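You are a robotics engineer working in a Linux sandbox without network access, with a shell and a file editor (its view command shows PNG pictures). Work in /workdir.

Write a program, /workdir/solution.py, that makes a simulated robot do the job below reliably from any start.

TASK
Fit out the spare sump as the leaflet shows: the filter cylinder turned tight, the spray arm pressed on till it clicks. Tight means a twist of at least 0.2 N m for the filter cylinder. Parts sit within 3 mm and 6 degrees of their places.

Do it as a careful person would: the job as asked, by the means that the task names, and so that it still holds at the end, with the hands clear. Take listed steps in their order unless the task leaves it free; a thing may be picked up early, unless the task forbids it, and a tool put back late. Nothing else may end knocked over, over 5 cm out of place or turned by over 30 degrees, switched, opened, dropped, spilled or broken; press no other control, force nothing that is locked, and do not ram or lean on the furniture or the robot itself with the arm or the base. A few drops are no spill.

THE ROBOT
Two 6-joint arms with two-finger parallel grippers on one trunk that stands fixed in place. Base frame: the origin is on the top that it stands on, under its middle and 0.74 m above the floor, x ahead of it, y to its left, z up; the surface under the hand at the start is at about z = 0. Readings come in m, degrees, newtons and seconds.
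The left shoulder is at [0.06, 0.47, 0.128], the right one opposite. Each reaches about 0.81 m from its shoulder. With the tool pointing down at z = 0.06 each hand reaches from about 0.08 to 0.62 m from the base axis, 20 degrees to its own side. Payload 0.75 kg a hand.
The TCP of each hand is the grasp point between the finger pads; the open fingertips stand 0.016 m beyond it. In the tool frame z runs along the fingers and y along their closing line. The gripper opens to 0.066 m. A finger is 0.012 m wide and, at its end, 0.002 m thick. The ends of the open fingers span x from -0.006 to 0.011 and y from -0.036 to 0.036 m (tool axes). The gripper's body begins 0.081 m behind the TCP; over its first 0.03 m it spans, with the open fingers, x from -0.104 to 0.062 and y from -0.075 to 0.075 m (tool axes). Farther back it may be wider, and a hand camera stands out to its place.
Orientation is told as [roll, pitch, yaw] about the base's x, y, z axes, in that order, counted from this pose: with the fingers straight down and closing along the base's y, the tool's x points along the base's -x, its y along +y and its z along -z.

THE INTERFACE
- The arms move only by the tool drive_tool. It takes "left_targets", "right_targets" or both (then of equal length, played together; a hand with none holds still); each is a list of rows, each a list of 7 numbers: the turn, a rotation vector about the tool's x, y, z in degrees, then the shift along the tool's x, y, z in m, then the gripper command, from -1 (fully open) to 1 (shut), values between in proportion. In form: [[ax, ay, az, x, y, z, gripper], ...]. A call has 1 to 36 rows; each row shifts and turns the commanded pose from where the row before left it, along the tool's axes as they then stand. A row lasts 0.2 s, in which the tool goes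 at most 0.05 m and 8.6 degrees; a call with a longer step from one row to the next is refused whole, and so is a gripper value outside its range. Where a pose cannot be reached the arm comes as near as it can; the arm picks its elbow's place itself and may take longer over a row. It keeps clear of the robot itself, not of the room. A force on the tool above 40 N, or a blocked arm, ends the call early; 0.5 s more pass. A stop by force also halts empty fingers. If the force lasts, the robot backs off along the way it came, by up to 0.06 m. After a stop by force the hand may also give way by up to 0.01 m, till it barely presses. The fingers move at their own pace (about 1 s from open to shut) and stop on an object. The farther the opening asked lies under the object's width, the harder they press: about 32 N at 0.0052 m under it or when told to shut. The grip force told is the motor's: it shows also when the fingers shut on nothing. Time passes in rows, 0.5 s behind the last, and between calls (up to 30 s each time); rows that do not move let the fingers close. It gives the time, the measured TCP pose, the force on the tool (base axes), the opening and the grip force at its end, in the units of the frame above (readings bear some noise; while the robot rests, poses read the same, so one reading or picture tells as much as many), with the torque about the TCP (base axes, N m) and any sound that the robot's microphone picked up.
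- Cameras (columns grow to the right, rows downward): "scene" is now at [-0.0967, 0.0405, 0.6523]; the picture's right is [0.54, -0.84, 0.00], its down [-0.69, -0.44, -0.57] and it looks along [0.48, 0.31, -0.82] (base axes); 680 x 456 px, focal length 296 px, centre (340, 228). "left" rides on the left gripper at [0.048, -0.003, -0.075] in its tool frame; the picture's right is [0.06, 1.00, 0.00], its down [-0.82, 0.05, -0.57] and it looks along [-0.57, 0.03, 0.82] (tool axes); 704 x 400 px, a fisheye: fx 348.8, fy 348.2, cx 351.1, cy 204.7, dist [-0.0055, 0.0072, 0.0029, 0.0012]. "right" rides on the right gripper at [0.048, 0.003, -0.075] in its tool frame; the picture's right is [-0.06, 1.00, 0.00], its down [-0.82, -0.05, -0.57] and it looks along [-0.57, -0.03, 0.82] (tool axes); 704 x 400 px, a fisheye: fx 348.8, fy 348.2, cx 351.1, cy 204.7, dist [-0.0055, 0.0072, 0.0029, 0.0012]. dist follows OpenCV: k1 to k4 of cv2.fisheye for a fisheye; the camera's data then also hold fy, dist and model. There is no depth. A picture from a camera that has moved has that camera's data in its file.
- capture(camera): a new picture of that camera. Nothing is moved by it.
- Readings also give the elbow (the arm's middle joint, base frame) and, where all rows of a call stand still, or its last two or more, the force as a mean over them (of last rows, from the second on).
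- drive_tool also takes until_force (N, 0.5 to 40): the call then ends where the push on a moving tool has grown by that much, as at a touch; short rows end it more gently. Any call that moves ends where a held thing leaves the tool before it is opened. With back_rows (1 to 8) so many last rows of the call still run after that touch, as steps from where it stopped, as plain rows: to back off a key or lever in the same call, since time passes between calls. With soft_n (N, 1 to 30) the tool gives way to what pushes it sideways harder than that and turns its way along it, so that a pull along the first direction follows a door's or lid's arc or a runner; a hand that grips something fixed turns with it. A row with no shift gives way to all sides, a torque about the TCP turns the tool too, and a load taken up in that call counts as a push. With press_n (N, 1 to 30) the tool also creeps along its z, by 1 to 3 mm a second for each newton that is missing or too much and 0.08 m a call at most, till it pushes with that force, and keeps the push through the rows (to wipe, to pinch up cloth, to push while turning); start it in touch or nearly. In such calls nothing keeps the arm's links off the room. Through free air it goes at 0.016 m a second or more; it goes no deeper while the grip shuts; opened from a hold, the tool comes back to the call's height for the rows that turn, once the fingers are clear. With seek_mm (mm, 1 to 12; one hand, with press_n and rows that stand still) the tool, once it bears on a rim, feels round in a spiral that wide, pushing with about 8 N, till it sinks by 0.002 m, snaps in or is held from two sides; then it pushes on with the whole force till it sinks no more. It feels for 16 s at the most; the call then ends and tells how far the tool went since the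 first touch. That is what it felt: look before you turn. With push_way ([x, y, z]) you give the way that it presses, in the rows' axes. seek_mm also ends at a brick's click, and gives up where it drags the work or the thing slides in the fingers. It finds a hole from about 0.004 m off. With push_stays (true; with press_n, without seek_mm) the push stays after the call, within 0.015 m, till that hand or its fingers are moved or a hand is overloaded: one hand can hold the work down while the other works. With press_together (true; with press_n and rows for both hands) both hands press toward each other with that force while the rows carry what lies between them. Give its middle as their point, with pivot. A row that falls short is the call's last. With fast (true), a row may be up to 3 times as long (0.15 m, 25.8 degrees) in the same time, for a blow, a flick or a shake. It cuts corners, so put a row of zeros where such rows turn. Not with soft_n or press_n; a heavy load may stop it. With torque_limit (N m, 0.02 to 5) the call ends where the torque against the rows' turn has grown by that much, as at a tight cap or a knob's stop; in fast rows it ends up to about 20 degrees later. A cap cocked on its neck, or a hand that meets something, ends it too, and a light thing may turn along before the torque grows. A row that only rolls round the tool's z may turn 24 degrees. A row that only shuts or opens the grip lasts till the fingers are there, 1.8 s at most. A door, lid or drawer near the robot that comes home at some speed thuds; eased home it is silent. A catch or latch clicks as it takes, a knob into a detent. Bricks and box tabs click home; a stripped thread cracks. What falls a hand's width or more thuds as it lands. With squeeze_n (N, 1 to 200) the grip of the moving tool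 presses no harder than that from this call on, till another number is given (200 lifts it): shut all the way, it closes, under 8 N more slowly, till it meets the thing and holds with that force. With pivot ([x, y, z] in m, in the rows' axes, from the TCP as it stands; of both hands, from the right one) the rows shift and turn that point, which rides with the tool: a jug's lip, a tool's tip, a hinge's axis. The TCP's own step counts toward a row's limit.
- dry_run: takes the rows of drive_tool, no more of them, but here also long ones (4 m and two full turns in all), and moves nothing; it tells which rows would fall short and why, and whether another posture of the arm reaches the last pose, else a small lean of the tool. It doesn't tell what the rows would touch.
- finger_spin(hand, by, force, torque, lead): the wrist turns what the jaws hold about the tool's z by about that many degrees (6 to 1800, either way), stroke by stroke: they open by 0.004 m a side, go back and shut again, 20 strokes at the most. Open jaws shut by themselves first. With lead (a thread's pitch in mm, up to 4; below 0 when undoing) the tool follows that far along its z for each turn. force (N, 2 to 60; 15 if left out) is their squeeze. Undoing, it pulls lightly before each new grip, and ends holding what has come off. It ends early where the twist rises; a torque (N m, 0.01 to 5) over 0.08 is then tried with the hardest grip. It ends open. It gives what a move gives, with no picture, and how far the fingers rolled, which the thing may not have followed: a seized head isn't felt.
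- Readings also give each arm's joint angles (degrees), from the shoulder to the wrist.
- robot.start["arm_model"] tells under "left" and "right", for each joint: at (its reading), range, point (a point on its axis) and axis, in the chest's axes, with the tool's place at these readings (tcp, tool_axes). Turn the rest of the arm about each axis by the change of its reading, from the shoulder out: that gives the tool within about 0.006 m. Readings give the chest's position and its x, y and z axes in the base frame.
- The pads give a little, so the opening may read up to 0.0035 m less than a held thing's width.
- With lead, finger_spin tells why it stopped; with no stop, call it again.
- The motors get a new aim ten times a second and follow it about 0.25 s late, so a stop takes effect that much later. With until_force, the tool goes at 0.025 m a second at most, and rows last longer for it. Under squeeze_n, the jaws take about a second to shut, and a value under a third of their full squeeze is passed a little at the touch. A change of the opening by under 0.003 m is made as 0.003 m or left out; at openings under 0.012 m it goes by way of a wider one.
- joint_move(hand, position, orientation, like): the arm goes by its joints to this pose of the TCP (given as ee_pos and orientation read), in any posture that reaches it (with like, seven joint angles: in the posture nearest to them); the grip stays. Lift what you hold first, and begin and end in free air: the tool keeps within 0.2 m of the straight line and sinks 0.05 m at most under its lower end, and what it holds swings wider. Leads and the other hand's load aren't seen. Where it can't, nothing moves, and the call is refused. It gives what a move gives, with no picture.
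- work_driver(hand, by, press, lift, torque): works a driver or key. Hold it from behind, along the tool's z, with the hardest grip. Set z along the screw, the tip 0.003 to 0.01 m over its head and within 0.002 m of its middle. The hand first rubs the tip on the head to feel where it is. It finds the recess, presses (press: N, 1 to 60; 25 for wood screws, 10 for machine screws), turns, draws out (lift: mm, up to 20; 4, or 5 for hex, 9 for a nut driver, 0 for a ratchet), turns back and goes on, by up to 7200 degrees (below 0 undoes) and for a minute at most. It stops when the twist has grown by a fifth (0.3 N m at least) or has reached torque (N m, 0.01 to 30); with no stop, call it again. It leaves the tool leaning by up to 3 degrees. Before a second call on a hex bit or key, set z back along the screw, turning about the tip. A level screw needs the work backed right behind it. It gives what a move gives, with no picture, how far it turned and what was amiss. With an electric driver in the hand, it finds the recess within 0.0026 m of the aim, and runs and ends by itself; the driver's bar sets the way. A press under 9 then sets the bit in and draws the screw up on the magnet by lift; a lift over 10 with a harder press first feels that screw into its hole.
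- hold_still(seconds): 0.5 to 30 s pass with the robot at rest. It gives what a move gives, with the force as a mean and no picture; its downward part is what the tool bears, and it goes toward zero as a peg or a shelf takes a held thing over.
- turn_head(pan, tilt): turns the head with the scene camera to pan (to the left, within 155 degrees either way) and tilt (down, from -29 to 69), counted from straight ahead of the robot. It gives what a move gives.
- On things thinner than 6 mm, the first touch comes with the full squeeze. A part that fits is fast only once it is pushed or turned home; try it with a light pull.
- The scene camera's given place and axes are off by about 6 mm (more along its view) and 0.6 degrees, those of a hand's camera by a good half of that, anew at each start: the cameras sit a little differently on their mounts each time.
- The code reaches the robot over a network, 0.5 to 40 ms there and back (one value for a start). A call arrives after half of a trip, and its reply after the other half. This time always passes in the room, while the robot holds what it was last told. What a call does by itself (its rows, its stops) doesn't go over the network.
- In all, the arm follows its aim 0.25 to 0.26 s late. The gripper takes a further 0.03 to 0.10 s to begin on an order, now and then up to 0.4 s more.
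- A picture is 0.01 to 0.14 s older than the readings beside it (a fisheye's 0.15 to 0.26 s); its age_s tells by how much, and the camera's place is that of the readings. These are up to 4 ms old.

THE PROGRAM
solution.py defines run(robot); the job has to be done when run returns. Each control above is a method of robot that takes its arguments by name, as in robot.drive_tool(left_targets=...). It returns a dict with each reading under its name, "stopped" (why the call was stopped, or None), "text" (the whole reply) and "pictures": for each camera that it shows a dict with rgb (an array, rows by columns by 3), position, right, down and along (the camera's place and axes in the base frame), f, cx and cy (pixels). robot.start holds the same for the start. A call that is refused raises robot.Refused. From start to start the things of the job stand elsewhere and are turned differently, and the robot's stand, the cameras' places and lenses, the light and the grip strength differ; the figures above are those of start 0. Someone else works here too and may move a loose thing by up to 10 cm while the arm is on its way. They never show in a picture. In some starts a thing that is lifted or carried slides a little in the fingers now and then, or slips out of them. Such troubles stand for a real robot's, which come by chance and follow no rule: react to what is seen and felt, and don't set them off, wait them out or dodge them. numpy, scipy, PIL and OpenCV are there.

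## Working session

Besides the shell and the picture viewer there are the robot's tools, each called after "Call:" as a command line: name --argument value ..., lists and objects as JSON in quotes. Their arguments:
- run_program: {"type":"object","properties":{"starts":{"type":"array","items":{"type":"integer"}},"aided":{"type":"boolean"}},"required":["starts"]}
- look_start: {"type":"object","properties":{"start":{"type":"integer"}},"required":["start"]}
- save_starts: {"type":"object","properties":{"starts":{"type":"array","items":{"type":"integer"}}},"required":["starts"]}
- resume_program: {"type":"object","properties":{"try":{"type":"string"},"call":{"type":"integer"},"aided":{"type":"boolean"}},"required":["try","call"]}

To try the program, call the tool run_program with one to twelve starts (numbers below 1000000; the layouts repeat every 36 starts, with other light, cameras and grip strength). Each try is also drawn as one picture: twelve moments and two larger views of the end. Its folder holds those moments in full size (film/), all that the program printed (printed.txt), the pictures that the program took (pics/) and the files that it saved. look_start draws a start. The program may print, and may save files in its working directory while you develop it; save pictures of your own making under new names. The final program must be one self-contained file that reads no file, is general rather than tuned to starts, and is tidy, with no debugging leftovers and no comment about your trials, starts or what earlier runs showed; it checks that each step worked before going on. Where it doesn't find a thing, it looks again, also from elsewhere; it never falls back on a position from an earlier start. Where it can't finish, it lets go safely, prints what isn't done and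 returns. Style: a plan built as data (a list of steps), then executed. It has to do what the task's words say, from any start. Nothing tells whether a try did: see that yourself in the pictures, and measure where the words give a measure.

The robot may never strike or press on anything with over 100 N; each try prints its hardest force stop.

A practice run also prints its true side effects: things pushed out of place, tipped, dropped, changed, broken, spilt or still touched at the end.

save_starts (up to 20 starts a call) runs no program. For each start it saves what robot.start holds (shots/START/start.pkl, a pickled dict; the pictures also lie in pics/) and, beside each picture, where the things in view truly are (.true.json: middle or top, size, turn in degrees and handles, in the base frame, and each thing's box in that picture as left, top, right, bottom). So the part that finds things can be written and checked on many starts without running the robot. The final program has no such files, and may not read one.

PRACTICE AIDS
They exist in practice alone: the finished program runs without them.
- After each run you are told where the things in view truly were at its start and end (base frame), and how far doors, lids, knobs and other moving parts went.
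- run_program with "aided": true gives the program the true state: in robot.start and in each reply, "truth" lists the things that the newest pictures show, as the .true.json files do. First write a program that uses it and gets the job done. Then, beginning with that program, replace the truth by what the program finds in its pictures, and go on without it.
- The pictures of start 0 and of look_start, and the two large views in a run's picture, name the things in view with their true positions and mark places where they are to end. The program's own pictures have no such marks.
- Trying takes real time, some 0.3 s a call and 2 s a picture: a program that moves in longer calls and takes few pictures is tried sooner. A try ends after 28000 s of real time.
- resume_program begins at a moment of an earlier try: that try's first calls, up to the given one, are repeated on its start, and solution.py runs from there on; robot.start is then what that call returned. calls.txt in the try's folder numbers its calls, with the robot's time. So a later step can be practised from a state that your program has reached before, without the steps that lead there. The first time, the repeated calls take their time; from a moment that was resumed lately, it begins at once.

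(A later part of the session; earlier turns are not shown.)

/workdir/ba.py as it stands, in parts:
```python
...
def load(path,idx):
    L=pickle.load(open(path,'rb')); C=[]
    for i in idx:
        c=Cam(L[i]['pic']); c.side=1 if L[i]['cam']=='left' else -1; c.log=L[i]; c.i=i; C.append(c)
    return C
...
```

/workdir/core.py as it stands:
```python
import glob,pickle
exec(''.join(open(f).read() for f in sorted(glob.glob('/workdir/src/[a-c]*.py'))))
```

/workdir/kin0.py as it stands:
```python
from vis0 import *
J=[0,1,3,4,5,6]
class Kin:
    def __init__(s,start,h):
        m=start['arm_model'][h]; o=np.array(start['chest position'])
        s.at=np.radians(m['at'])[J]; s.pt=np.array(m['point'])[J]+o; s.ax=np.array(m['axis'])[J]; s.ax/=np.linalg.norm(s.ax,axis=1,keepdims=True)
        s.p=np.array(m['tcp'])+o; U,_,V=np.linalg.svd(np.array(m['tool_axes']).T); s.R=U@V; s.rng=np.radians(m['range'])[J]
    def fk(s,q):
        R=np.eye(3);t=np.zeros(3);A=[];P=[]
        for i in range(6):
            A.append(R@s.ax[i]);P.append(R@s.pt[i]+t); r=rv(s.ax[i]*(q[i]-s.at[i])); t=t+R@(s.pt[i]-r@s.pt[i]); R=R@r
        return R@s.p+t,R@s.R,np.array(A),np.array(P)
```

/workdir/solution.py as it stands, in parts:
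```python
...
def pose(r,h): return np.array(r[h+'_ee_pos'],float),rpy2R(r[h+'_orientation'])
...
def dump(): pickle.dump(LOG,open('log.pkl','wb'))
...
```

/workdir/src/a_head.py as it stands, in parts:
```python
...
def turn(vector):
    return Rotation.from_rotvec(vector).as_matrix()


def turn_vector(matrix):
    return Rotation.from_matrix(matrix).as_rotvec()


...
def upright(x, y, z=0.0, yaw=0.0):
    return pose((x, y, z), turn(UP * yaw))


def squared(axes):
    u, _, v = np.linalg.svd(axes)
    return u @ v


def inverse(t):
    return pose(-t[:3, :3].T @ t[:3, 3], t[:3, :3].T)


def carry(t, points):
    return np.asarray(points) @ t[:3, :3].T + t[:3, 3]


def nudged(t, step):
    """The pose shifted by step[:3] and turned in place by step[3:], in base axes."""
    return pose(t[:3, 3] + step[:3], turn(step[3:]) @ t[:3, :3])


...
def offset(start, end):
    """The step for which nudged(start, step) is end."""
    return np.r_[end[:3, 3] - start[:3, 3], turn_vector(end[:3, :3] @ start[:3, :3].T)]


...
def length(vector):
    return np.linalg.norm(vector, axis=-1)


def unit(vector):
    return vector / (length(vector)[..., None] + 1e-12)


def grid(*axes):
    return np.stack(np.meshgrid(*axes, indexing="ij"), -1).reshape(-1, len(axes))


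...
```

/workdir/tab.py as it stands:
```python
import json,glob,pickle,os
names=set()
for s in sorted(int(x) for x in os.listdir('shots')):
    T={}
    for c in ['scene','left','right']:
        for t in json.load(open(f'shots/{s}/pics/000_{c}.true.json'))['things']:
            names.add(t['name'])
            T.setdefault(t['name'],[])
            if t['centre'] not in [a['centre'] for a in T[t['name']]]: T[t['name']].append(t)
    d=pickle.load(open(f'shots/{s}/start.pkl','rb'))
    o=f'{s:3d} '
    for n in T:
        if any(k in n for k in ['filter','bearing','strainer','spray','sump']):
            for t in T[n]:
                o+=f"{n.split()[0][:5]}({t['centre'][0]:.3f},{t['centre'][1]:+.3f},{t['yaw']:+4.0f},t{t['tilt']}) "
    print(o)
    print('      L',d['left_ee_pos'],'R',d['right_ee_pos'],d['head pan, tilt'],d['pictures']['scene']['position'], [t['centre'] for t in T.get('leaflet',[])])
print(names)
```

View /workdir/start0/pics/000_scene.png

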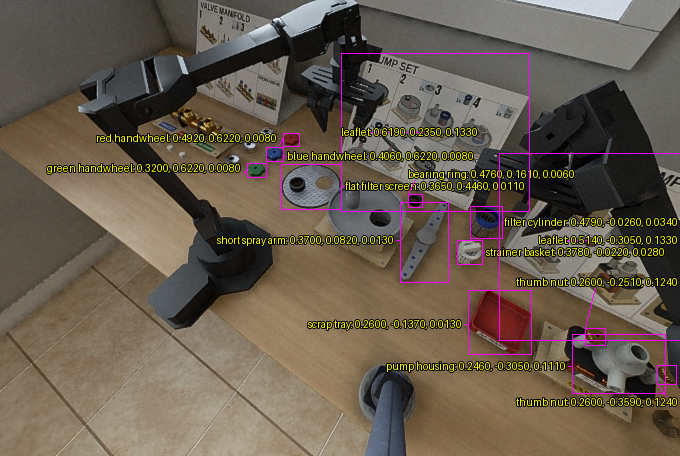

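```bash
cd /workdir && python3 tab.py; python3 -c "
import pickle,numpy as np
s=pickle.load(open('shots/1/start.pkl','rb'))
print(s.keys())
for h in ('left','right'):
    for k,v in s['arm_model'][h].items(): print(h,k,v)
print(s['text'][:1500])
"; cat shots/1/pics/000_scene.true.json | head -c 1500
```

```text
  0 flat(0.365,+0.446, -46,t0) beari(0.476,+0.161, +89,t0) strai(0.378,-0.022, -45,t0) short(0.370,+0.082,  +2,t0) filte(0.479,-0.026,+172,t0) 
      L [0.3223, 0.313, 0.2766] R [0.2856, -0.0339, 0.2744] [32.6, 55.3] [-0.0967  0.0405  0.6523] [[0.619, 0.235, 0.133], [0.514, -0.305, 0.133]]
  1 flat(0.282,+0.163,+165,t0) beari(0.410,-0.323, +38,t0) strai(0.122,-0.317, +25,t0) short(0.228,-0.214,  -3,t0) filte(0.448,-0.149, -44,t0) 
      L [0.3004, 0.4693, 0.324] R [0.3121, -0.4186, 0.3304] [5.1, 58.2] [-0.0885  0.0063  0.6487] [[0.514, -0.605, 0.133]]
  2 flat(0.289,+0.066,+171,t0) beari(0.275,-0.395, -15,t0) strai(0.365,-0.492, -73,t0) short(0.360,-0.323,  -1,t0) filte(0.450,-0.415, -75,t0) 
      L [0.3962, 0.4691, 0.2998] R [0.3251, -0.4418, 0.3062] [-21.6, 50.4] [-0.0853 -0.0296  0.6591] [[0.618, 0.525, 0.133]]
  3 flat(0.372,+0.447,+175,t0) beari(0.355,-0.150,-166,t0) strai(0.339,-0.016,+159,t0) short(0.322,+0.076,  +5,t0) filte(0.428,-0.010, -87,t0) 
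      L [0.2859, 0.2093, 0.309] R [0.2815, -0.0605, 0.2747] [17.3, 52.1] [-0.0849  0.0233  0.6568] [[0.514, -0.305, 0.133], [0.613, 0.209, 0.133]]
  4 flat(0.230,+0.144,+174,t0) beari(0.460,-0.205,+108,t0) strai(0.368,-0.377, +88,t0) short(0.308,-0.285,  +3,t0) filte(0.499,-0.323, -93,t0) 
      L [0.2997, 0.4699, 0.324] R [0.3199, -0.4057, 0.3363] [-14.4, 50.7] [-0.0825 -0.0199  0.6587] [[0.514, -0.605, 0.133]]
  5 flat(0.262,+0.464, -84,t0) beari(0.197,-0.030, -52,t0) strai(0.343,-0.022, +90,t0) short(0.360,+0.077,  -1,t0) filte(0.458,-0.034, +24,t0) 
      L [0.2938, 0.2992, 0.3527] R [0.3005, -0.4702, 0.3243] [26.7, 57.5] [-0.0951  0.0327  0.6497] [[0.514, -0.305, 0.133], [0.611, 0.23, 0.133]]
  6 flat(0.197,+0.176, -86,t0) beari(0.519,-0.326,+106,t0) strai(0.366,-0.386,-108,t0) short(0.290,-0.248,  +6,t0) filte(0.449,-0.144,+122,t0) 
      L [0.3958, 0.4698, 0.2692] R [0.407, -0.3928, 0.2761] [-5.8, 51.9] [-0.0816 -0.008   0.657 ] [[0.514, -0.605, 0.133]]
  7 flat(0.349,+0.429,+158,t0) beari(0.425,-0.003,-114,t0) strai(0.151,-0.009,-154,t0) short(0.313,+0.076,  +2,t0) filte(0.334,-0.019, -95,t0) 
      L [0.3282, 0.2599, 0.2759] R [0.2856, -0.0352, 0.2771] [28.1, 56.1] [-0.0945  0.0349  0.6514] [[0.611, 0.253, 0.133], [0.514, -0.305, 0.133]]
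  8 flat(0.169,+0.237, +34,t0) beari(0.467,-0.236, +26,t0) strai(0.207,-0.211, -44,t0) short(0.177,-0.083,  -3,t0) filte(0.368,-0.175,-168,t0) 
      L [0.2998, 0.471, 0.316] R [0.2911, -0.2014, 0.3216] [13.1, 68.0] [-0.1025  0.0133  0.6375] []
  9 flat(0.343,+0.130, -38,t0) beari(0.106,-0.219,+105,t0) strai(0.448,-0.308, +18,t0) short(0.360,-0.223,  -1,t0) filte(0.457,-0.138, +61,t0) 
      L [0.3958, 0.4689, 0.2705] R [0.2906, -0.3379, 0.2774] [0.9, 57.8] [-0.0877  0.0011  0.6492] [[0.618, 0.625, 0.133]]
 10 flat(0.338,+0.086, -66,t0) beari(0.418,-0.361, -20,t0) strai(0.325,-0.321, -57,t0) short(0.110,-0.200, -30,t0) filte(0.584,-0.359, -16,t0) 
      L [0.3958, 0.47, 0.2711] R [0.3036, -0.3809, 0.2773] [-10.7, 57.7] [-0.089  -0.0134  0.6493] [[0.618, 0.575, 0.133]]
 11 flat(0.330,+0.088, -62,t0) beari(0.258,-0.378,+155,t0) strai(0.373,-0.367, -52,t0) short(0.271,-0.270,  -4,t0) filte(0.499,-0.370, -99,t0) 
      L [0.2999, 0.4703, 0.324] R [0.2581, -0.3301, 0.369] [-21.0, 58.5] [-0.092  -0.0262  0.646 ] [[0.618, 0.575, 0.133]]
 12 flat(0.355,+0.440,+124,t0) beari(0.293,-0.001, -13,t0) strai(0.381,-0.041, -79,t0) short(0.333,+0.072,-179,t0) filte(0.568,+0.004, +12,t0) 
      L [0.3341, 0.2526, 0.2762] R [0.3004, -0.4698, 0.3241] [33.4, 60.8] [-0.1027  0.0377  0.6455] [[0.602, 0.359, 0.133], [0.514, -0.305, 0.133]]
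 13 flat(0.307,+0.179, +91,t0) beari(0.166,-0.354,-135,t0) strai(0.357,-0.332,-105,t0) short(0.297,-0.228,  -9,t0) filte(0.494,-0.329, +84,t0) 
      L [0.3004, 0.4701, 0.3241] R [0.2543, -0.333, 0.3706] [-14.8, 60.9] [-0.0938 -0.0176  0.6454] []
 14 flat(0.287,+0.153, -22,t0) beari(0.622,-0.327,+128,t0) strai(0.327,-0.318, -48,t0) short(0.197,-0.220,+172,t0) filte(0.423,-0.202, +96,t0) 
      L [0.3002, 0.4713, 0.3237] R [0.2874, -0.3042, 0.3547] [-15.9, 55.1] [-0.0875 -0.0207  0.6527] []
 15 flat(0.398,+0.466, -88,t0) beari(0.211,-0.012,-131,t0) strai(0.367,-0.056, -99,t0) short(0.358,+0.081,  +2,t0) filte(0.493,-0.031, +75,t0) 
      L [0.3572, 0.2778, 0.2756] R [0.2862, -0.0313, 0.2736] [21.0, 64.2] [-0.1     0.023   0.6416] [[0.616, 0.235, 0.133], [0.514, -0.305, 0.133]]
 16 flat(0.397,+0.178, +92,t0) beari(0.353,-0.300,  +3,t0) strai(0.471,-0.200, +40,t0) short(0.242,-0.216,  -9,t0) filte(0.558,-0.340, -76,t0) 
      L [0.3958, 0.4686, 0.2699] R [0.3104, -0.2805, 0.2767] [-7.5, 62.0] [-0.0935 -0.0088  0.6441] [[0.619, 0.625, 0.133]]
 17 flat(0.365,+0.085,-164,t0) beari(0.174,-0.341, +91,t0) strai(0.447,-0.195,-153,t0) short(0.365,-0.276,  +1,t0) filte(0.555,-0.325,-108,t0) 
      L [0.3005, 0.4688, 0.3238] R [0.2919, -0.4282, 0.3532] [-28.2, 56.0] [-0.0945 -0.0352  0.6515] [[0.618, 0.575, 0.133]]
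 18 flat(0.306,+0.460, -78,t0) beari(0.204,-0.044,  -1,t0) strai(0.336,-0.018, +78,t0) short(0.323,+0.073,  -3,t0) filte(0.418,-0.040, -99,t0) 
      L [0.3586, 0.3095, 0.2761] R [0.3004, -0.4703, 0.3242] [25.2, 50.6] [-0.0875  0.0341  0.6587] [[0.621, 0.228, 0.133], [0.514, -0.305, 0.133]]
 19 flat(0.353,+0.436,-112,t0) beari(0.136,+0.000,+140,t0) strai(0.351,-0.026,-133,t0) short(0.343,+0.079,  -3,t0) filte(0.443,-0.020, -79,t0) 
      L [0.3277, 0.2611, 0.2761] R [0.2853, -0.0359, 0.2742] [28.2, 55.7] [-0.0942  0.0353  0.6519] [[0.619, 0.235, 0.133], [0.514, -0.305, 0.133]]
 20 flat(0.385,+0.460, -78,t0) beari(0.157,+0.038,-113,t0) strai(0.448,-0.029,-149,t0) short(0.360,+0.077,  -1,t0) filte(0.361,-0.089, -89,t0) 
      L [0.3632, 0.2985, 0.2759] R [0.3004, -0.47, 0.3243] [34.8, 57.2] [-0.1001  0.0416  0.65  ] [[0.616, 0.225, 0.133], [0.514, -0.305, 0.133]]
 21 flat(0.337,+0.169,  +3,t0) beari(0.312,-0.313,-101,t0) strai(0.100,-0.223,-170,t0) short(0.356,-0.226,  +6,t0) filte(0.467,-0.318,-110,t0) 
      L [0.3959, 0.4686, 0.2707] R [0.3008, -0.3595, 0.277] [4.2, 60.3] [-0.091   0.005   0.6461] [[0.618, 0.625, 0.133]]
 22 flat(0.351,+0.035,+134,t0) beari(0.268,-0.414,-124,t0) strai(0.415,-0.421, -19,t0) short(0.329,-0.336,  -5,t0) filte(0.519,-0.431,+144,t0) 
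      L [0.3002, 0.4696, 0.3242] R [0.2625, -0.3792, 0.3519] [-15.2, 58.1] [-0.0906 -0.0189  0.6489] [[0.618, 0.525, 0.133]]
 23 flat(0.369,+0.096, +24,t0) beari(0.219,-0.331, -81,t0) strai(0.358,-0.354, +73,t0) short(0.272,-0.267,  -1,t0) filte(0.478,-0.380,-111,t0) 
      L [0.3004, 0.4707, 0.3242] R [0.3115, -0.384, 0.3337] [-16.9, 54.1] [-0.0856 -0.0226  0.6521] [[0.618, 0.575, 0.133]]
 24 flat(0.209,+0.135,-177,t0) beari(0.184,-0.304, -60,t0) strai(0.382,-0.339, -44,t0) short(0.237,-0.211,  -7,t0) filte(0.495,-0.295, -88,t0) 
      L [0.2999, 0.4702, 0.3235] R [0.2785, -0.3647, 0.3681] [-5.7, 57.0] [-0.0872 -0.0072  0.6502] []
 25 flat(0.345,+0.148,+149,t0) beari(0.117,-0.268,+141,t0) strai(0.392,-0.301,-141,t0) short(0.331,-0.216,  +0,t0) filte(0.481,-0.303, -84,t0) 
      L [0.3957, 0.4716, 0.2689] R [0.3585, -0.393, 0.2767] [7.5, 53.6] [-0.0837  0.0101  0.6547] []
 26 flat(0.284,+0.446,-150,t0) beari(0.442,+0.157, +86,t0) strai(0.178,-0.003,-110,t0) short(0.368,+0.086,  +3,t0) filte(0.382,-0.033, -82,t0) 
      L [0.3008, 0.2917, 0.3464] R [0.3005, -0.4704, 0.3241] [20.9, 64.8] [-0.1007  0.0226  0.6409] [[0.514, -0.305, 0.133], [0.619, 0.235, 0.133]]
 27 flat(0.224,+0.164,-168,t0) beari(0.110,-0.189, -51,t0) strai(0.466,-0.122, +90,t0) short(0.333,-0.245,  +3,t0) filte(0.432,-0.326, +87,t0) 
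      L [0.3967, 0.4714, 0.3016] R [0.3132, -0.2779, 0.3082] [-6.5, 62.3] [-0.0938 -0.0075  0.6438] [[0.619, 0.625, 0.133]]
 28 flat(0.350,+0.148, +23,t0) beari(0.238,-0.336, -64,t0) strai(0.360,-0.337, -17,t0) short(0.259,-0.199,+162,t0) filte(0.471,-0.306, -82,t0) 
      L [0.3958, 0.4689, 0.2703] R [0.3065, -0.4175, 0.2775] [-16.7, 53.5] [-0.0862 -0.0222  0.6548] []
 29 flat(0.350,+0.439, +53,t0) beari(0.210,-0.015, -32,t0) strai(0.415,-0.010,-178,t0) short(0.362,+0.072,  -4,t0) filte(0.538,-0.036,-119,t0) 
      L [0.3712, 0.3184, 0.2763] R [0.3003, -0.47, 0.3243] [14.7, 48.6] [-0.0805  0.0209  0.6617] [[0.619, 0.235, 0.133], [0.514, -0.305, 0.133]]
 30 flat(0.367,+0.163, -82,t0) beari(0.469,-0.166,-162,t0) strai(0.608,-0.331,+156,t0) short(0.218,-0.223, -37,t0) filte(0.424,-0.337,+119,t0) 
      L [0.2995, 0.4717, 0.3116] R [0.2965, -0.2949, 0.3179] [-11.8, 57.3] [-0.0888 -0.0149  0.6498] []
 31 flat(0.386,+0.432, +66,t0) beari(0.345,-0.012, +37,t0) strai(0.529,-0.036,-156,t0) short(0.360,+0.077,  -1,t0) filte(0.426,-0.022, -92,t0) 
      L [0.2898, 0.204, 0.2757] R [0.3006, -0.4703, 0.3244] [25.7, 56.1] [-0.0931  0.0323  0.6514] [[0.514, -0.305, 0.133], [0.619, 0.235, 0.133]]
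 32 flat(0.371,+0.136, +79,t0) beari(0.449,-0.336, +31,t0) strai(0.608,-0.337,+151,t0) short(0.247,-0.230,  +0,t0) filte(0.337,-0.318,+170,t0) 
      L [0.3956, 0.4714, 0.2701] R [0.3079, -0.3941, 0.2772] [6.4, 59.2] [-0.0899  0.0078  0.6474] []
 33 flat(0.297,+0.179, +92,t0) beari(0.183,-0.191, +92,t0) strai(0.454,-0.313,+157,t0) short(0.360,-0.223,  -1,t0) filte(0.117,-0.179, -93,t0) 
      L [0.3965, 0.4714, 0.2716] R [0.3294, -0.4152, 0.2773] [-3.2, 65.1] [-0.0971 -0.0036  0.6406] []
 34 flat(0.336,+0.431, +34,t0) beari(0.153,+0.041,+131,t0) strai(0.365,-0.069, +16,t0) short(0.351,+0.080,  +0,t0) filte(0.506,-0.028,-110,t0) 
      L [0.3487, 0.2802, 0.2765] R [0.3, -0.469, 0.3238] [14.9, 51.8] [-0.0837  0.0203  0.6572] [[0.616, 0.251, 0.133], [0.514, -0.305, 0.133]]
 35 flat(0.228,+0.144,+103,t0) beari(0.230,-0.276, +99,t0) strai(0.370,-0.335, -25,t0) short(0.319,-0.201,  +1,t0) filte(0.123,-0.301,+178,t0) 
      L [0.3962, 0.4714, 0.2707] R [0.3383, -0.4937, 0.2773] [6.9, 64.9] [-0.0971  0.0076  0.6408] [[0.514, -0.605, 0.133]]
 36 flat(0.365,+0.446, -46,t0) beari(0.476,+0.161, +89,t0) strai(0.378,-0.022, -45,t0) short(0.370,+0.082,  +2,t0) filte(0.479,-0.026,+172,t0) 
      L [0.365, 0.3661, 0.2997] R [0.3005, -0.4706, 0.3243] [12.0, 63.4] [-0.0962  0.0136  0.6424] [[0.619, 0.235, 0.133], [0.514, -0.305, 0.133]]
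 37 flat(0.282,+0.163,+165,t0) beari(0.410,-0.323, +38,t0) strai(0.122,-0.317, +25,t0) short(0.228,-0.214,  -3,t0) filte(0.448,-0.149, -44,t0) 
      L [0.3006, 0.4689, 0.3244] R [0.2771, -0.3148, 0.3584] [-8.3, 54.4] [-0.0846 -0.011   0.6536] []
 72 flat(0.365,+0.446, -46,t0) beari(0.476,+0.162, +89,t0) strai(0.378,-0.022, -45,t0) short(0.370,+0.083,  +2,t0) filte(0.479,-0.026,+173,t0) 
      L [0.2971, 0.2953, 0.2768] R [0.2853, -0.0368, 0.2745] [26.8, 59.2] [-0.0971  0.0318  0.6474] [[0.619, 0.235, 0.133], [0.514, -0.305, 0.133]]
 73 flat(0.282,+0.163,+165,t0) beari(0.411,-0.322, +38,t0) strai(0.122,-0.317, +25,t0) short(0.228,-0.214,  -3,t0) filte(0.448,-0.149, -44,t0) 
      L [0.3, 0.4696, 0.3243] R [0.2519, -0.3354, 0.3741] [-9.7, 55.2] [-0.0859 -0.0128  0.6526] []
{'bearing ring', 'strainer basket', 'flat filter screen', 'chrome cover', 'red handwheel', 'stem cap', 'scrap tray', 'pump housing', 'blue handwheel', 'thumb nut', 'green handwheel', 'filter cylinder', 'new impeller', 'scaled impeller', 'leaflet', 'short spray arm'}
dict_keys(['stopped', 'text', 't', 'left_ee_pos', 'left_orientation', 'left_ft_force', 'left_torque', 'left_finger_gap', 'left_grip_force', 'left_joint angles', 'left_elbow', 'right_ee_pos', 'right_orientation', 'right_ft_force', 'right_torque', 'right_finger_gap', 'right_grip_force', 'right_joint angles', 'right_elbow', 'chest position', 'chest axes', 'head pan, tilt', 'pictures', 'arm_model'])
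left at [0.2, -19.07, 0.01, 91.03, -0.05, 108.96, 0.27]
left range [[-175.0, 175.0], [-104.0, 70.0], [0.0, 0.0], [2.0, 178.0], [-175.0, 175.0], [-105.0, 126.0], [-175.0, 175.0]]
left point [[0.06, 0.47, -0.048], [0.06, 0.47, 0.0], [0.06, 0.47, 0.0], [0.0183, 0.4701, 0.303], [0.2084, 0.4695, 0.365], [0.3035, 0.4691, 0.3959], [0.3019, 0.4692, 0.2912]]
left axis [[0.0, 0.0, -1.0], [0.0035, 1.0, 0.0], [0.0, 0.0, 0.0], [0.0035, 1.0, 0.0], [-0.9508, 0.0034, -0.3097], [0.0033, 1.0, 0.0008], [0.016, -0.0008, 0.9999]]
left slides [False, False, False, False, False, False, False]
left tcp [0.3004, 0.4693, 0.1962]
left tool_axes [[-0.9999, -0.0022, 0.0152], [-0.0022, 1.0, 0.0009], [-0.0152, 0.0008, -0.9999]]
right at [11.59, -15.5, 0.0, 86.63, -0.1, 109.91, 11.53]
right range [[-175.0, 175.0], [-104.0, 70.0], [0.0, 0.0], [2.0, 178.0], [-175.0, 175.0], [-105.0, 126.0], [-175.0, 175.0]]
right point [[0.06, -0.47, -0.048], [0.06, -0.47, 0.0], [0.06, -0.47, 0.0], [0.0377, -0.4746, 0.305], [0.2231, -0.4366, 0.3697], [0.3158, -0.4176, 0.4021], [0.3139, -0.4181, 0.2973]]
right axis [[0.0, 0.0, 1.0], [-0.2008, 0.9796, 0.0], [0.0, 0.0, 0.0], [-0.2008, 0.9796, 0.0], [0.927, 0.19, 0.3234], [-0.2003, 0.9797, -0.0017], [-0.0174, -0.0053, -0.9998]]
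right slides [False, False, False, False, False, False, False]
right tcp [0.3123, -0.4186, 0.2024]
right tool_axes [[-0.9999, 0.0005, 0.0166], [0.0004, 1.0, -0.0053], [-0.0166, -0.0053, -0.9998]]
t: 0.0
left_ee_pos: [0.3004, 0.4693, 0.324]
left_orientation: [0.0, 0.9, 0.1]
left_ft_force: [0.2, -0.3, -0.9]
left_torque: [0.0, 0.0, 0.01]
left_finger_gap: 0.0659
left_grip_force: 0.0
left_joint angles: [0.2, -19.1, 0.0, 91.0, 0.0, 109.0, 0.3]
left_elbow: [0.018, 0.4699, 0.4309]
right_ee_pos: [0.3121, -0.4186, 0.3304]
right_orientation: [-0.3, 1.0, 0.0]
right_ft_force: [-0.4, 0.0, -1.1]
right_torque: [-0.02, 0.01, -0.02]
right_finger_gap: 0.0659
right_grip_force: 0.1
right_joint angles: [11.6, -15.5, 0.0, 86.6, -0.1, 109.9, 11.5]
right_elbow: [0.0382, -0.4751, 0.4329]
chest position: [0.0001, -0.0001, 0.128]
chest axes: [[1.0, 0.0, 0.0], [0.0, 1.0, 0.0], [0.0, 0.0, 1.0]]
head pan, tilt: [5.1, 58.2]
{"time_s": 0.0, "things": [{"name": "flat filter screen", "centre": [0.282, 0.163, 0.011], "size": [0.176, 0.176, 0.021], "yaw": 165.0, "tilt": 0, "foot_top_z": [0.0, 0.021], "box": [261, 208, 330, 267]}, {"name": "bearing ring", "centre": [0.41, -0.323, 0.006], "size": [0.038, 0.038, 0.012], "yaw": 38.0, "tilt": 0, "foot_top_z": [0.0, 0.012], "box": [471, 198, 487, 212]}, {"name": "strainer basket", "centre": [0.122, -0.317, 0.028], "size": [0.052, 0.052, 0.055], "yaw": 25.0, "tilt": 0, "foot_top_z": [0.0, 0.055], "box": [489, 294, 520, 320]}, {"name": "short spray arm", "centre": [0.228, -0.214, 0.013], "size": [0.273, 0.05, 0.026], "yaw": -3.0, "tilt": 0, "foot_top_z": [0.0, 0.026], "box": [435, 215, 459, 321]}, {"name": "filter cylinder", "centre": [0.448, -0.149, 0.034], "size": [0.059, 0.059, 0.067], "yaw": -44.0, "tilt": 0, "foot_top_z": [0.0, 0.067], "box": [406, 168, 430, 197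]}, {"name": "thumb nut", "centre": [0.26, -0.551, 0.124], "size": [0.026, 0.026, 0.016], "yaw": -90.0, "tilt": 0, "foot_top_z": [0.116, 0.131], "box": [619, 228, 637, 241]}, {"name": "pump housing", "centre": [0.246, -0.605, 0.111], "size": [0.126, 0.086, 0.062], "yaw": -90.0, "tilt": 0, "foot_top_z": [0.08, 0.142], "box": [606, 226, 680, 269]}, {"name": "chrome cover", "centre": [0.305, 0.407, 0.011], "size": [0.049, 0.049, 0.022], "yaw": 90.0, "tilt": 0, "foot_top_z": [0.0, 0.022], "box": [195, 212, 216, 231]}, {"name": "thumb nut", "centre": [0.26, -0.659, 0.124], "size": [0.026, 0.026, 0.016
```

```bash
cd /workdir && cat t5.py; cat showlog.py; cat vis0.py; cat mont.py; ls pics v | head -50
```

```text
from core import *
from kin0 import Kin,J
out=pickle.load(open('cal.pkl','rb')); np.set_printoptions(linewidth=200,suppress=True)
U=np.array([1e3,1e3,1e3,57.3,57.3,57.3])
for s,D in out.items():
  st=pickle.load(open(f'shots/{s}/start.pkl','rb'))
  for h in D:
    K=Kin(st,h); M=[];y=[]
    for true,T,Tc,q,sd,*_ in D[h]:
        p,R,A,P=K.fk(q); M.append(np.r_[np.cross(A,p-P).T,A.T]); y.append(offset(Tc,true))
    M=np.array(M);y=np.array(y); w=np.array([1e3]*3+[200]*3)
    dq=np.linalg.lstsq((M*w[:,None]).reshape(-1,6),(y*w).ravel(),rcond=None)[0]; res=y-M@dq
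    print(s,h,'dq',np.degrees(dq).round(2),'rms',(res.std(0)*U).round(2))
    if s==37:
        for d,a,r in zip(D[h],y,res): print(np.degrees(d[3]).round(),(a*U).round(1),(r*U).round(1),d[5][:4],(d[4][3:]*57).round(1),round(d[6],2),round(d[7],2))
import sys,pickle,cv2,numpy as np
from mont import mont
L=pickle.load(open(sys.argv[1],'rb'))
idx=eval(sys.argv[2]); cols=int(sys.argv[3]); sc=float(sys.argv[4])
ims=[]
for i in idx:
    if i>=len(L): break
    im=np.ascontiguousarray(L[i]['pic']['rgb'][:,:,::-1]); im=np.clip((im/255.)**0.75*255,0,255).astype(np.uint8)
    cv2.putText(im,f"{i} {L[i]['tag']}",(5,20),0,0.7,(0,255,255),2); ims.append(im)
mont(ims,cols,'v/a.png',sc)
import numpy as np, cv2, pickle
from scipy.spatial.transform import Rotation as Rot
from scipy.optimize import least_squares
from scipy.ndimage import map_coordinates
from lib0 import *
def rv(v): return Rot.from_rotvec(v).as_matrix()
class Cam:
    def __init__(s,pic):
        s.pic=pic; s.rgb=pic['rgb']
        U,_,V=np.linalg.svd(np.array([pic['right'],pic['down'],pic['along']]).T); s.R=U@V
        s.t=np.array(pic['position'],float)
        s.f=np.array([pic['f'],pic.get('fy',pic['f'])]); s.c=np.array([pic['cx'],pic['cy']])-0.5
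        s.k=pic.get('dist') if pic.get('model')=='fisheye' else None
    def pc(s,X):
        if s.k is None: return X[...,:2]/np.maximum(X[...,2:],1e-3)*s.f+s.c
        r=np.hypot(X[...,0],X[...,1])+1e-12; th=np.arctan2(r,X[...,2]); t2=th*th; k=s.k
        d=th*(1+t2*(k[0]+t2*(k[1]+t2*(k[2]+t2*k[3]))))
        return X[...,:2]*(d/r)[...,None]*s.f+s.c
    def proj(s,P,R=None,t=None):
        return s.pc((np.asarray(P)-(s.t if t is None else t))@(s.R if R is None else R))
    def rayc(s,uv):
        m=(np.asarray(uv,float)-s.c)/s.f
        if s.k is None:
            d=np.concatenate([m,np.ones_like(m[...,:1])],-1); return d/np.linalg.norm(d,axis=-1,keepdims=True)
        d=np.linalg.norm(m,axis=-1)+1e-12; th=d.copy(); k=s.k
        for _ in range(5):
            t2=th*th; th=d/(1+t2*(k[0]+t2*(k[1]+t2*(k[2]+t2*k[3]))))
        return np.concatenate([m*(np.sin(th)/d)[...,None],np.cos(th)[...,None]],-1)
    def ray(s,uv): return s.rayc(uv)@s.R.T
    def onz(s,uv,z):
        d=s.ray(uv); return s.t+d*((z-s.t[2])/d[...,2])[...,None]
def zoom(rgb,box,k=4,gam=0.7,grid=20):
    x0,y0,x1,y1=box
    im=np.clip((rgb[y0:y1,x0:x1,::-1]/255.)**gam*255,0,255).astype(np.uint8)
    im=cv2.resize(im,None,fx=k,fy=k,interpolation=cv2.INTER_CUBIC)
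    if grid:
        for x in range(-(-x0//grid)*grid,x1,grid): cv2.putText(im,str(x),(int((x-x0+.5)*k),12),0,0.4,(0,255,255),1); cv2.line(im,(int((x-x0+.5)*k),0),(int((x-x0+.5)*k),8),(0,255,255),1)
        for y in range(-(-y0//grid)*grid,y1,grid): cv2.putText(im,str(y),(8,int((y-y0+.5)*k)),0,0.4,(0,255,255),1); cv2.line(im,(0,int((y-y0+.5)*k)),(8,int((y-y0+.5)*k)),(0,255,255),1)
    return im
def dots(im,uv,box,k,col):
    for u,v in uv:
        if np.isfinite(u) and abs(u)<2000 and abs(v)<2000: cv2.circle(im,(int(round((u-box[0]+.5)*k*4)),int(round((v-box[1]+.5)*k*4))),5,col,-1,cv2.LINE_AA,2)
import sys,cv2,numpy as np
def mont(ims,cols,out,scale=1):
    ims=[cv2.imread(i) if isinstance(i,str) else i for i in ims]
    h=max(i.shape[0] for i in ims); w=max(i.shape[1] for i in ims)
    rows=(len(ims)+cols-1)//cols
    M=np.zeros((rows*h,cols*w,3),np.uint8)
    for k,i in enumerate(ims):
        if i.ndim==2: i=np.dstack([i]*3)
        M[k//cols*h:k//cols*h+i.shape[0],k%cols*w:k%cols*w+i.shape[1]]=i
    if scale!=1: M=cv2.resize(M,None,fx=scale,fy=scale,interpolation=cv2.INTER_CUBIC if scale>1 else cv2.INTER_AREA)
    cv2.imwrite(out,M)
if __name__=='__main__':
    mont(sys.argv[4:],int(sys.argv[2]),sys.argv[1],float(sys.argv[3]))
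pics:

v:
a.png
b.png
```

```bash
cd /workdir && python3 -c "
import pickle
L=pickle.load(open('runs/005_start1/log.pkl','rb'))
print([(i,l['tag']) for i,l in enumerate(L)])
"; python3 showlog.py runs/005_start1/log.pkl "range(0,24,2)" 3 0.7; cat solution.py | tail -40
```

```text
[(0, 'scene'), (1, 'scene'), (2, 'scene'), (3, 'scene'), (4, 'scene'), (5, 'sump'), (6, 'sump'), (7, 'sump'), (8, 'sump'), (9, 'sump'), (10, 'sump'), (11, 'sump'), (12, 'sump'), (13, 'cyl'), (14, 'cyl'), (15, 'cyl'), (16, 'ring'), (17, 'ring'), (18, 'arm'), (19, 'arm'), (20, 'arm'), (21, 'bas'), (22, 'bas'), (23, 'bas'), (24, 'scr'), (25, 'scr'), (26, 'scr'), (27, 'scr'), (28, 'sump'), (29, 'sump'), (30, 'sump')]
    for i in range(n):
        rows.append([*np.degrees(rv/n),*(R.T@((p1-p0)/n)),g])
        R=R@Rot.from_rotvec(rv/n).as_matrix()
    return [[float(x) for x in r] for r in rows]
LOG=[]
class Arm:
    def __init__(s,robot,h):
        s.robot=robot;s.h=h;s.r=robot.start;s.p,s.R=pose(s.r,h);s.g=-1
    def drive(s,rows,**k):
        for i in range(0,len(rows),36):
            s.r=s.robot.drive_tool(**{s.h+'_targets':rows[i:i+36]},**k)
        return s.r
    def go(s,p,o=None,g=None,**k):
        p=np.array(p,float); R=s.R if o is None else (rpy2R(o) if np.ndim(o)==1 else o)
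        if g is not None: s.g=g
        kk={a:k.pop(a) for a in ('step','ang') if a in k}
        s.drive(rows_between(s.p,s.R,p,R,s.g,**kk),**k); s.p,s.R=p,R
        return s.r
    def show(s,tag=''):
        r=s.r;h=s.h
        print(tag,'t',r['t'],'cmd',s.p.round(4),R2rpy(s.R).round(1),'at',r[h+'_ee_pos'],r[h+'_orientation'],'F',r[h+'_ft_force'],r[h+'_torque'],'gap',r[h+'_finger_gap'],r[h+'_grip_force'],r['stopped'])
    def snap(s,tag='',cam=None):
        cam=cam or s.h
        r=s.robot.capture(camera=cam)
        LOG.append(dict(tag=tag,cam=cam,pic=r['pictures'][cam],r={k:v for k,v in r.items() if k!='pictures'},last={k:v for k,v in s.r.items() if k!='pictures'},cmd=(s.p,s.R)))
        return r
def dump(): pickle.dump(LOG,open('log.pkl','wb'))
def run(robot):
    A=Arm(robot,'right'); B=Arm(robot,'left')
    robot.turn_head(pan=-7,tilt=58); A.snap('scene','scene')
    def v(A,tag,p,yaw=0,tilt=0):
        R=rpy2R([0,0,yaw])@Rot.from_euler('y',-tilt,degrees=True).as_matrix()
        A.go(p,R); A.r=robot.hold_still(seconds=0.5); A.show(tag); A.snap(tag)
    v(A,'f',[0.2,-0.25,0.2]); v(B,'f',[0.2,0.3,0.2])
    for p,y,t in [([0.30,-0.07,0.2],0,0),([0.28,-0.1,0.17],0,0),([0.28,-0.1,0.17],50,0),([0.32,-0.13,0.17],90,0),([0.32,-0.13,0.22],130,0),([0.3,-0.13,0.2],50,15),([0.27,-0.15,0.17],50,25),([0.25,-0.18,0.12],50,30),([0.25,-0.18,0.12],50,0),([0.22,-0.08,0.2],0,0),([0.30,-0.04,0.2],-40,0),([0.32,-0.02,0.19],-90,0),([0.30,-0.07,0.2],0,0),([0.301,-0.075,0.18],0,0),([0.30,-0.07,0.2],0,0),([0.305,-0.07,0.2],0,0),([0.30,-0.07,0.2],0,0),([0.30,-0.065,0.2],0,0),([0.30,-0.07,0.2],0,0),([0.22,-0.214,0.2],90,0),([0.22,-0.214,0.1],90,0),([0.22,-0.214,0.05],90,0),([0.2,-0.214,0.1],0,0)]:
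        v(A,'sump',p,y,t)
    A.go([0.25,-0.35,0.25],[0,0,0])
    for p,y,t in [([0.26,0.16,0.2],0,0),([0.26,0.16,0.1],0,0),([0.28,0.18,0.1],-60,0),([0.28,0.18,0.1],-120,0),([0.28,0.14,0.1],60,0),([0.25,0.2,0.1],-50,25),([0.30,0.05,0.2],-60,0),([0.30,0.02,0.2],-60,15),([0.30,0.02,0.17],-60,25),([0.30,0.05,0.17],-90,0),([0.22,0.03,0.17],-30,0)]:
        v(B,'scr',p,y,t)
    dump()
```

View /workdir/v/a.png

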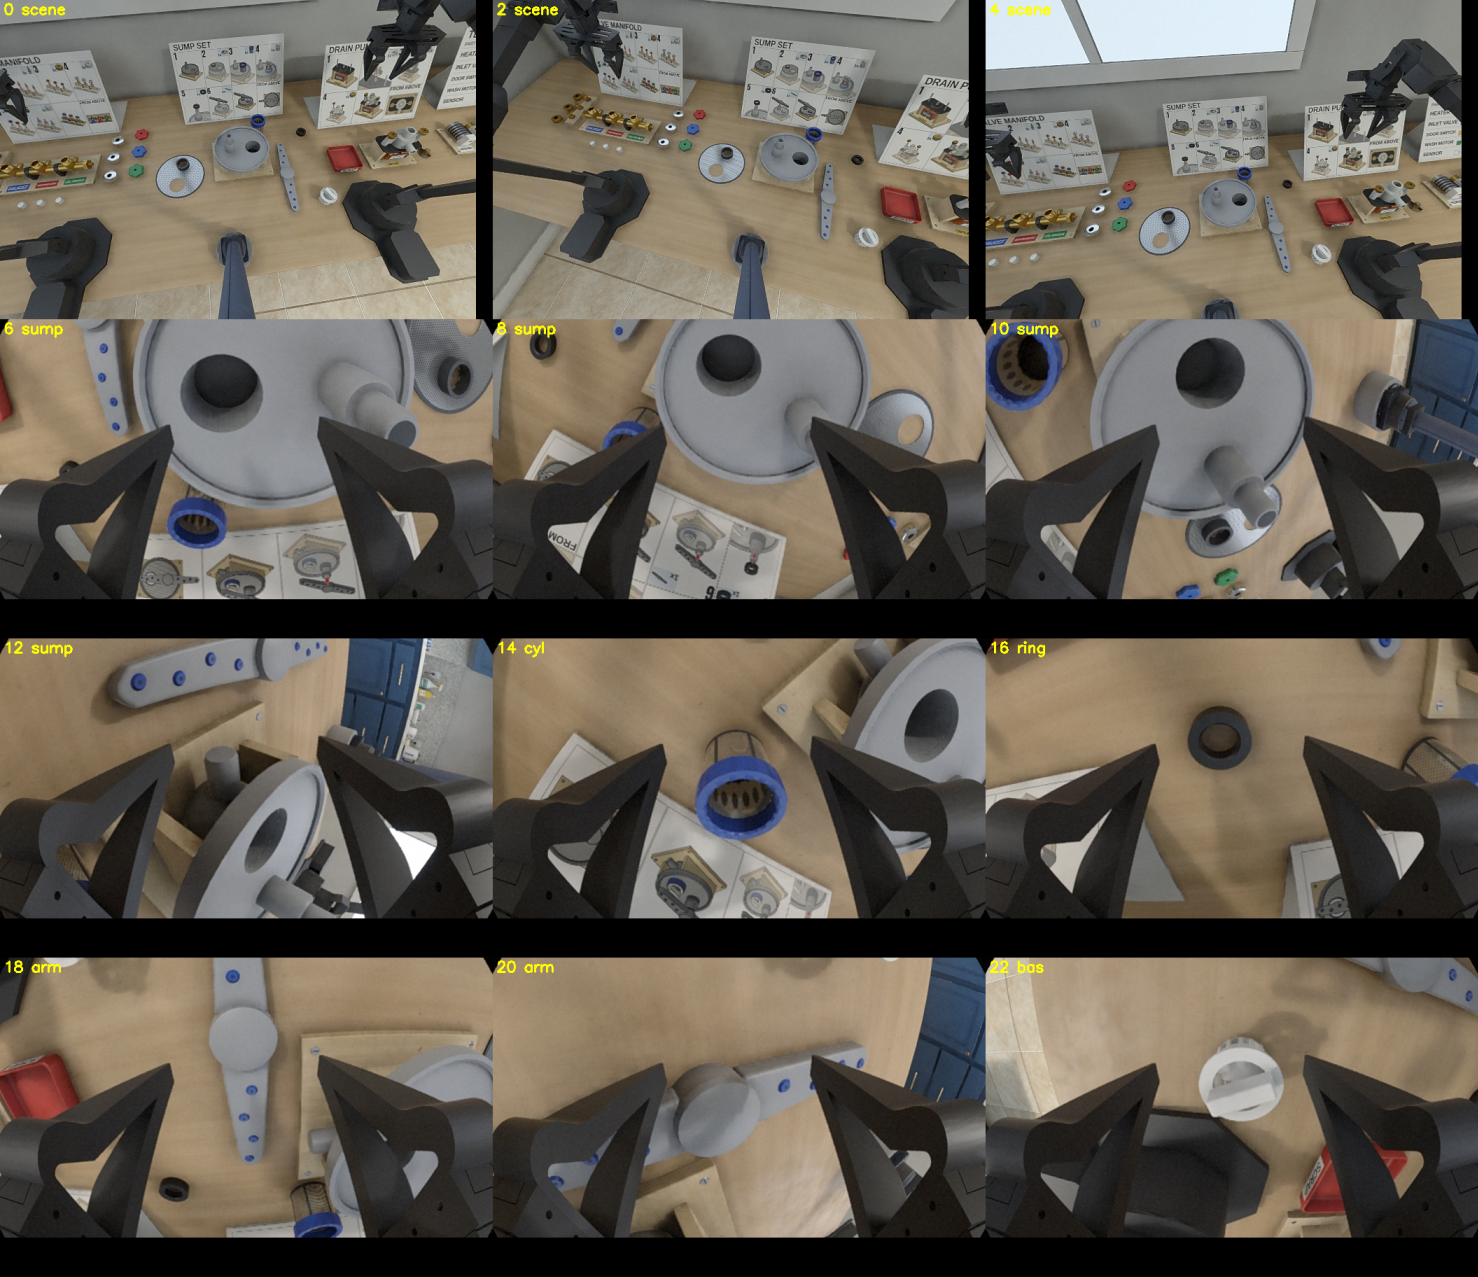

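```bash
cd /workdir && cat > src/d_kin.py <<'EOF'
# ---------------------------------------------------------------- the arms' geometry

MOVING_JOINTS = [0, 1, 3, 4, 5, 6]
TOOL_DOWN = np.diag([-1.0, 1.0, -1.0])


class Linkage:
    """Forward and inverse kinematics of one arm."""

    def __init__(self, start, side):
        model = start["arm_model"][side]
        chest = pose(start["chest position"], np.array(start["chest axes"]).T)
        self.home = np.radians(model["at"])[MOVING_JOINTS]
        self.limits = np.radians(model["range"])[MOVING_JOINTS]
        self.points = carry(chest, np.array(model["point"])[MOVING_JOINTS])
        self.axes = unit(np.array(model["axis"])[MOVING_JOINTS] @ chest[:3, :3].T)
        self.tool = chest @ pose(model["tcp"], squared(np.array(model["tool_axes"]).T))
        self.shoulder = self.points[1]

    def forward(self, joints):
        """The tool's pose, its nudge for a turn of each joint, and where the joints are."""
        link, axes, points = np.eye(4), [], []
        for axis, point, turned in zip(self.axes, self.points,
                                       turn(self.axes * (joints - self.home)[:, None])):
            axes.append(link[:3, :3] @ axis)
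            points.append(carry(link, point))
            link = link @ pose(point - turned @ point, turned)
        tool, axes, points = link @ self.tool, np.array(axes), np.array(points)
        return tool, np.c_[np.cross(axes, tool[:3, 3] - points), axes].T, points

    def solve(self, target, joints):
        """The joint angles near the given ones that reach the target, or None."""
        for _ in range(25):
            tool, slope, _ = self.forward(joints)
            miss = offset(tool, target)
            if length(miss) < 1e-5:
                return joints
            step = slope.T @ np.linalg.solve(slope @ slope.T + 1e-5 * np.eye(6), miss)
            joints = joints + step * min(1, 0.5 / abs(step).max())
        return None
EOF
cat > mk.py <<'EOF'
# usage: python3 mk.py [last module letter] [experiment file]  -> solution.py
import sys,glob
last=sys.argv[1] if len(sys.argv)>1 else 'z'
t=''.join(open(f).read().rstrip('\n')+'\n\n\n' for f in sorted(glob.glob(f'/workdir/src/[a-{last}]*.py'))).rstrip('\n')+'\n'
for f in sys.argv[2:]: t+='\n\n'+open(f).read()
open('/workdir/solution.py','w').write(t)
EOF
mkdir -p exp; cat > exp/e1.py <<'EOF'
import pickle
def read(r,h): return pose(r[h+'_ee_pos'],Rotation.from_euler('xyz',r[h+'_orientation'],degrees=True).as_matrix()@TOOL_DOWN)
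def rows(a,b,n=None):
    d=offset(a,b); n=n or int(max(1,np.ceil(length(d[:3])/.04),np.ceil(length(d[3:])/(7*DEG)))); out=[]
    for i in range(n):
        c=nudged(a,d/n); s=inverse(a)@c; out.append([*map(float,np.degrees(turn_vector(s[:3,:3]))),*map(float,s[:3,3]),-1]); a=c
    return out
def run(robot):
    L=[]
    for h,P in (('right',[(.25,-.3,.2,30),(.32,-.06,.22,60)]),('left',[(.25,.3,.2,-30),(.30,.05,.25,-60)])):
        K=Linkage(robot.start,h); aim=read(robot.start,h); q=K.home
        def go(T,tag):
            nonlocal aim,q
            r=robot.drive_tool(**{h+'_targets':rows(aim,T)}); aim=T; q=K.solve(T,q)
            L.append((h,tag,aim,q,{k:v for k,v in r.items() if k!='pictures'}))
        for x,y,z,yaw in P:
            go(upright(x,y,z,yaw*DEG)@pose(axes=TOOL_DOWN),'go')
            for s in [1]*8+[-1]*14+[1]*10:
                go(K.forward(q+s*np.array([.2,.2,.2,.3,.3,.3])*DEG)[0],s)
            r=robot.hold_still(seconds=3); L.append((h,'hold',aim,q,{k:v for k,v in r.items() if k!='pictures'}))
        go(upright(.25,.35 if h=='left' else -.35,.3)@pose(axes=TOOL_DOWN),'go')
    pickle.dump(L,open('log.pkl','wb'))
EOF
python3 mk.py d exp/e1.py; sed -i 's/\[a-c\]/[a-y]/' core.py
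```

```text
(no output)
```

Call:
run_program --starts '[1,22]'

```text
start 1: the program ran to its end; ended at 122 s after 138 calls; force stops 0; side effects: none; picture: runs/008_start1/film.png
truly, at the start (base frame, m): flat filter screen middle [0.282, 0.163, 0.011], turned 165.0 degrees; bearing ring middle [0.41, -0.323, 0.006], turned 38.0 degrees; strainer basket middle [0.122, -0.317, 0.028], turned 25.0 degrees; short spray arm middle [0.228, -0.214, 0.013], turned -3.0 degrees; filter cylinder middle [0.448, -0.149, 0.034], turned -44.0 degrees; thumb nut middle [0.26, -0.551, 0.124], turned -90.0 degrees; pump housing middle [0.246, -0.605, 0.111], turned -90.0 degrees; chrome cover middle [0.305, 0.407, 0.011], turned 90.0 degrees; thumb nut middle [0.26, -0.659, 0.124], turned -90.0 degrees; chrome cover middle [0.385, 0.41, 0.011], turned 90.0 degrees; scrap tray middle [0.26, -0.437, 0.013], turned -92.0 degrees; stem cap middle [0.24, 0.565, 0.008], turned 90.0 degrees; green handwheel middle [0.32, 0.322, 0.008], turned -56.0 degrees; chrome cover middle [0.465, 0.407, 0.011], turned 90.0 degrees; blue handwheel middle [0.406, 0.322, 0.008], turned -90.0 degrees; leaflet middle [0.514, -0.605, 0.133], turned -90.0 degrees
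truly, at the end (base frame, m): flat filter screen middle [0.282, 0.163, 0.011], turned 165.0 degrees; bearing ring middle [0.41, -0.323, 0.006], turned 38.0 degrees; strainer basket middle [0.122, -0.317, 0.028], turned 25.0 degrees; short spray arm middle [0.228, -0.214, 0.013], turned -3.0 degrees; filter cylinder middle [0.448, -0.149, 0.034], turned -44.0 degrees; thumb nut middle [0.26, -0.551, 0.124], turned -90.0 degrees; chrome cover middle [0.305, 0.407, 0.011], turned 90.0 degrees; green handwheel middle [0.32, 0.322, 0.008], turned -56.0 degrees; scrap tray middle [0.26, -0.437, 0.013], turned -92.0 degrees; chrome cover middle [0.385, 0.41, 0.011], turned 90.0 degrees; pump housing middle [0.246, -0.605, 0.111], turned -90.0 degrees; blue handwheel middle [0.406, 0.322, 0.008], turned -90.0 degrees; chrome cover middle [0.465, 0.407, 0.011], turned 90.0 degrees; thumb nut middle [0.26, -0.659, 0.124], turned -90.0 degrees; stem cap middle [0.24, 0.565, 0.008], turned 90.0 degrees; red handwheel middle [0.492, 0.322, 0.008], turned -73.0 degrees

start 22: the program ran to its end; ended at 121 s after 138 calls; force stops 0; side effects: none; picture: runs/008_start22/film.png
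truly, at the start (base frame, m): flat filter screen middle [0.351, 0.035, 0.011], turned 134.0 degrees; bearing ring middle [0.268, -0.414, 0.006], turned -124.0 degrees; strainer basket middle [0.415, -0.421, 0.028], turned -19.0 degrees; short spray arm middle [0.329, -0.336, 0.013], turned -5.0 degrees; filter cylinder middle [0.519, -0.431, 0.034], turned 144.0 degrees; stem cap middle [0.24, 0.465, 0.008], turned 90.0 degrees; chrome cover middle [0.305, 0.307, 0.011], turned 90.0 degrees; thumb nut middle [0.26, -0.651, 0.124], turned -90.0 degrees; chrome cover middle [0.385, 0.31, 0.011], turned 90.0 degrees; scrap tray middle [0.26, -0.537, 0.013], turned -92.0 degrees; chrome cover middle [0.465, 0.307, 0.011], turned 90.0 degrees; leaflet middle [0.618, 0.525, 0.133], turned -90.0 degrees; green handwheel middle [0.32, 0.222, 0.008], turned -56.0 degrees; pump housing middle [0.247, -0.705, 0.111], turned -90.0 degrees; blue handwheel middle [0.406, 0.222, 0.008], turned -90.0 degrees; thumb nut middle [0.26, -0.759, 0.124], turned -90.0 degrees
truly, at the end (base frame, m): flat filter screen middle [0.351, 0.035, 0.011], turned 134.0 degrees; bearing ring middle [0.268, -0.414, 0.006], turned -124.0 degrees; strainer basket middle [0.415, -0.421, 0.028], turned -19.0 degrees; short spray arm middle [0.329, -0.336, 0.013], turned -5.0 degrees; filter cylinder middle [0.519, -0.431, 0.034], turned 144.0 degrees; chrome cover middle [0.305, 0.307, 0.011], turned 90.0 degrees; stem cap middle [0.24, 0.465, 0.008], turned 90.0 degrees; chrome cover middle [0.385, 0.31, 0.011], turned 90.0 degrees; green handwheel middle [0.32, 0.222, 0.008], turned -56.0 degrees; thumb nut middle [0.26, -0.651, 0.124], turned -90.0 degrees; scrap tray middle [0.26, -0.537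, 0.013], turned -92.0 degrees; blue handwheel middle [0.406, 0.222, 0.008], turned -90.0 degrees; chrome cover middle [0.465, 0.307, 0.011], turned 90.0 degrees; red handwheel middle [0.492, 0.222, 0.008], turned -73.0 degrees; pump housing middle [0.247, -0.705, 0.111], turned -90.0 degrees; thumb nut middle [0.26, -0.759, 0.124], turned -90.0 degrees
```

```bash
cd /workdir && cat > t6.py <<'EOF'
from core import *
import matplotlib; matplotlib.use('Agg'); import matplotlib.pyplot as plt
def read(r,h): return pose(r[h+'_ee_pos'],Rotation.from_euler('xyz',r[h+'_orientation'],degrees=True).as_matrix()@TOOL_DOWN)
np.set_printoptions(linewidth=200,suppress=True)
fig,ax=plt.subplots(4,6,figsize=(18,10))
for s in (1,22):
    L=pickle.load(open(f'runs/008_start{s}/log.pkl','rb')); st=pickle.load(open(f'shots/{s}/start.pkl','rb'))
    segs=[]
    for l in L:
        if l[1]=='go': segs.append([])
        segs[-1].append(l)
    segs=[g for g in segs if len(g)>2]
    for i,g in enumerate(segs):
        h=g[0][0]; K=Linkage(st,h)
        qc=np.array([l[3] for l in g]); qr=np.radians([np.array(l[4][h+'_joint angles'])[MOVING_JOINTS] for l in g]); qi=np.array([K.solve(read(l[4],h),l[3]) for l in g])
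        print(s,h,'ik-read',np.degrees(qi-qr).mean(0).round(2),np.degrees(qi-qr).std(0).round(2))
        for j in range(6):
            ax[i,j].plot(np.degrees(qc[:,j]-qc[0,j]),np.degrees(qr[:,j]-qc[0,j]),'.-'); ax[i,j].grid(True); ax[i,j].plot([-2,2],[-2,2],'k:')
plt.tight_layout(); plt.savefig('v/a.png',dpi=80)
EOF
python3 t6.py
```

```text
Traceback (most recent call last):
  File "/workdir/t6.py", line 2, in <module>
    import matplotlib; matplotlib.use('Agg'); import matplotlib.pyplot as plt
    ^^^^^^^^^^^^^^^^^
ModuleNotFoundError: No module named 'matplotlib'
```

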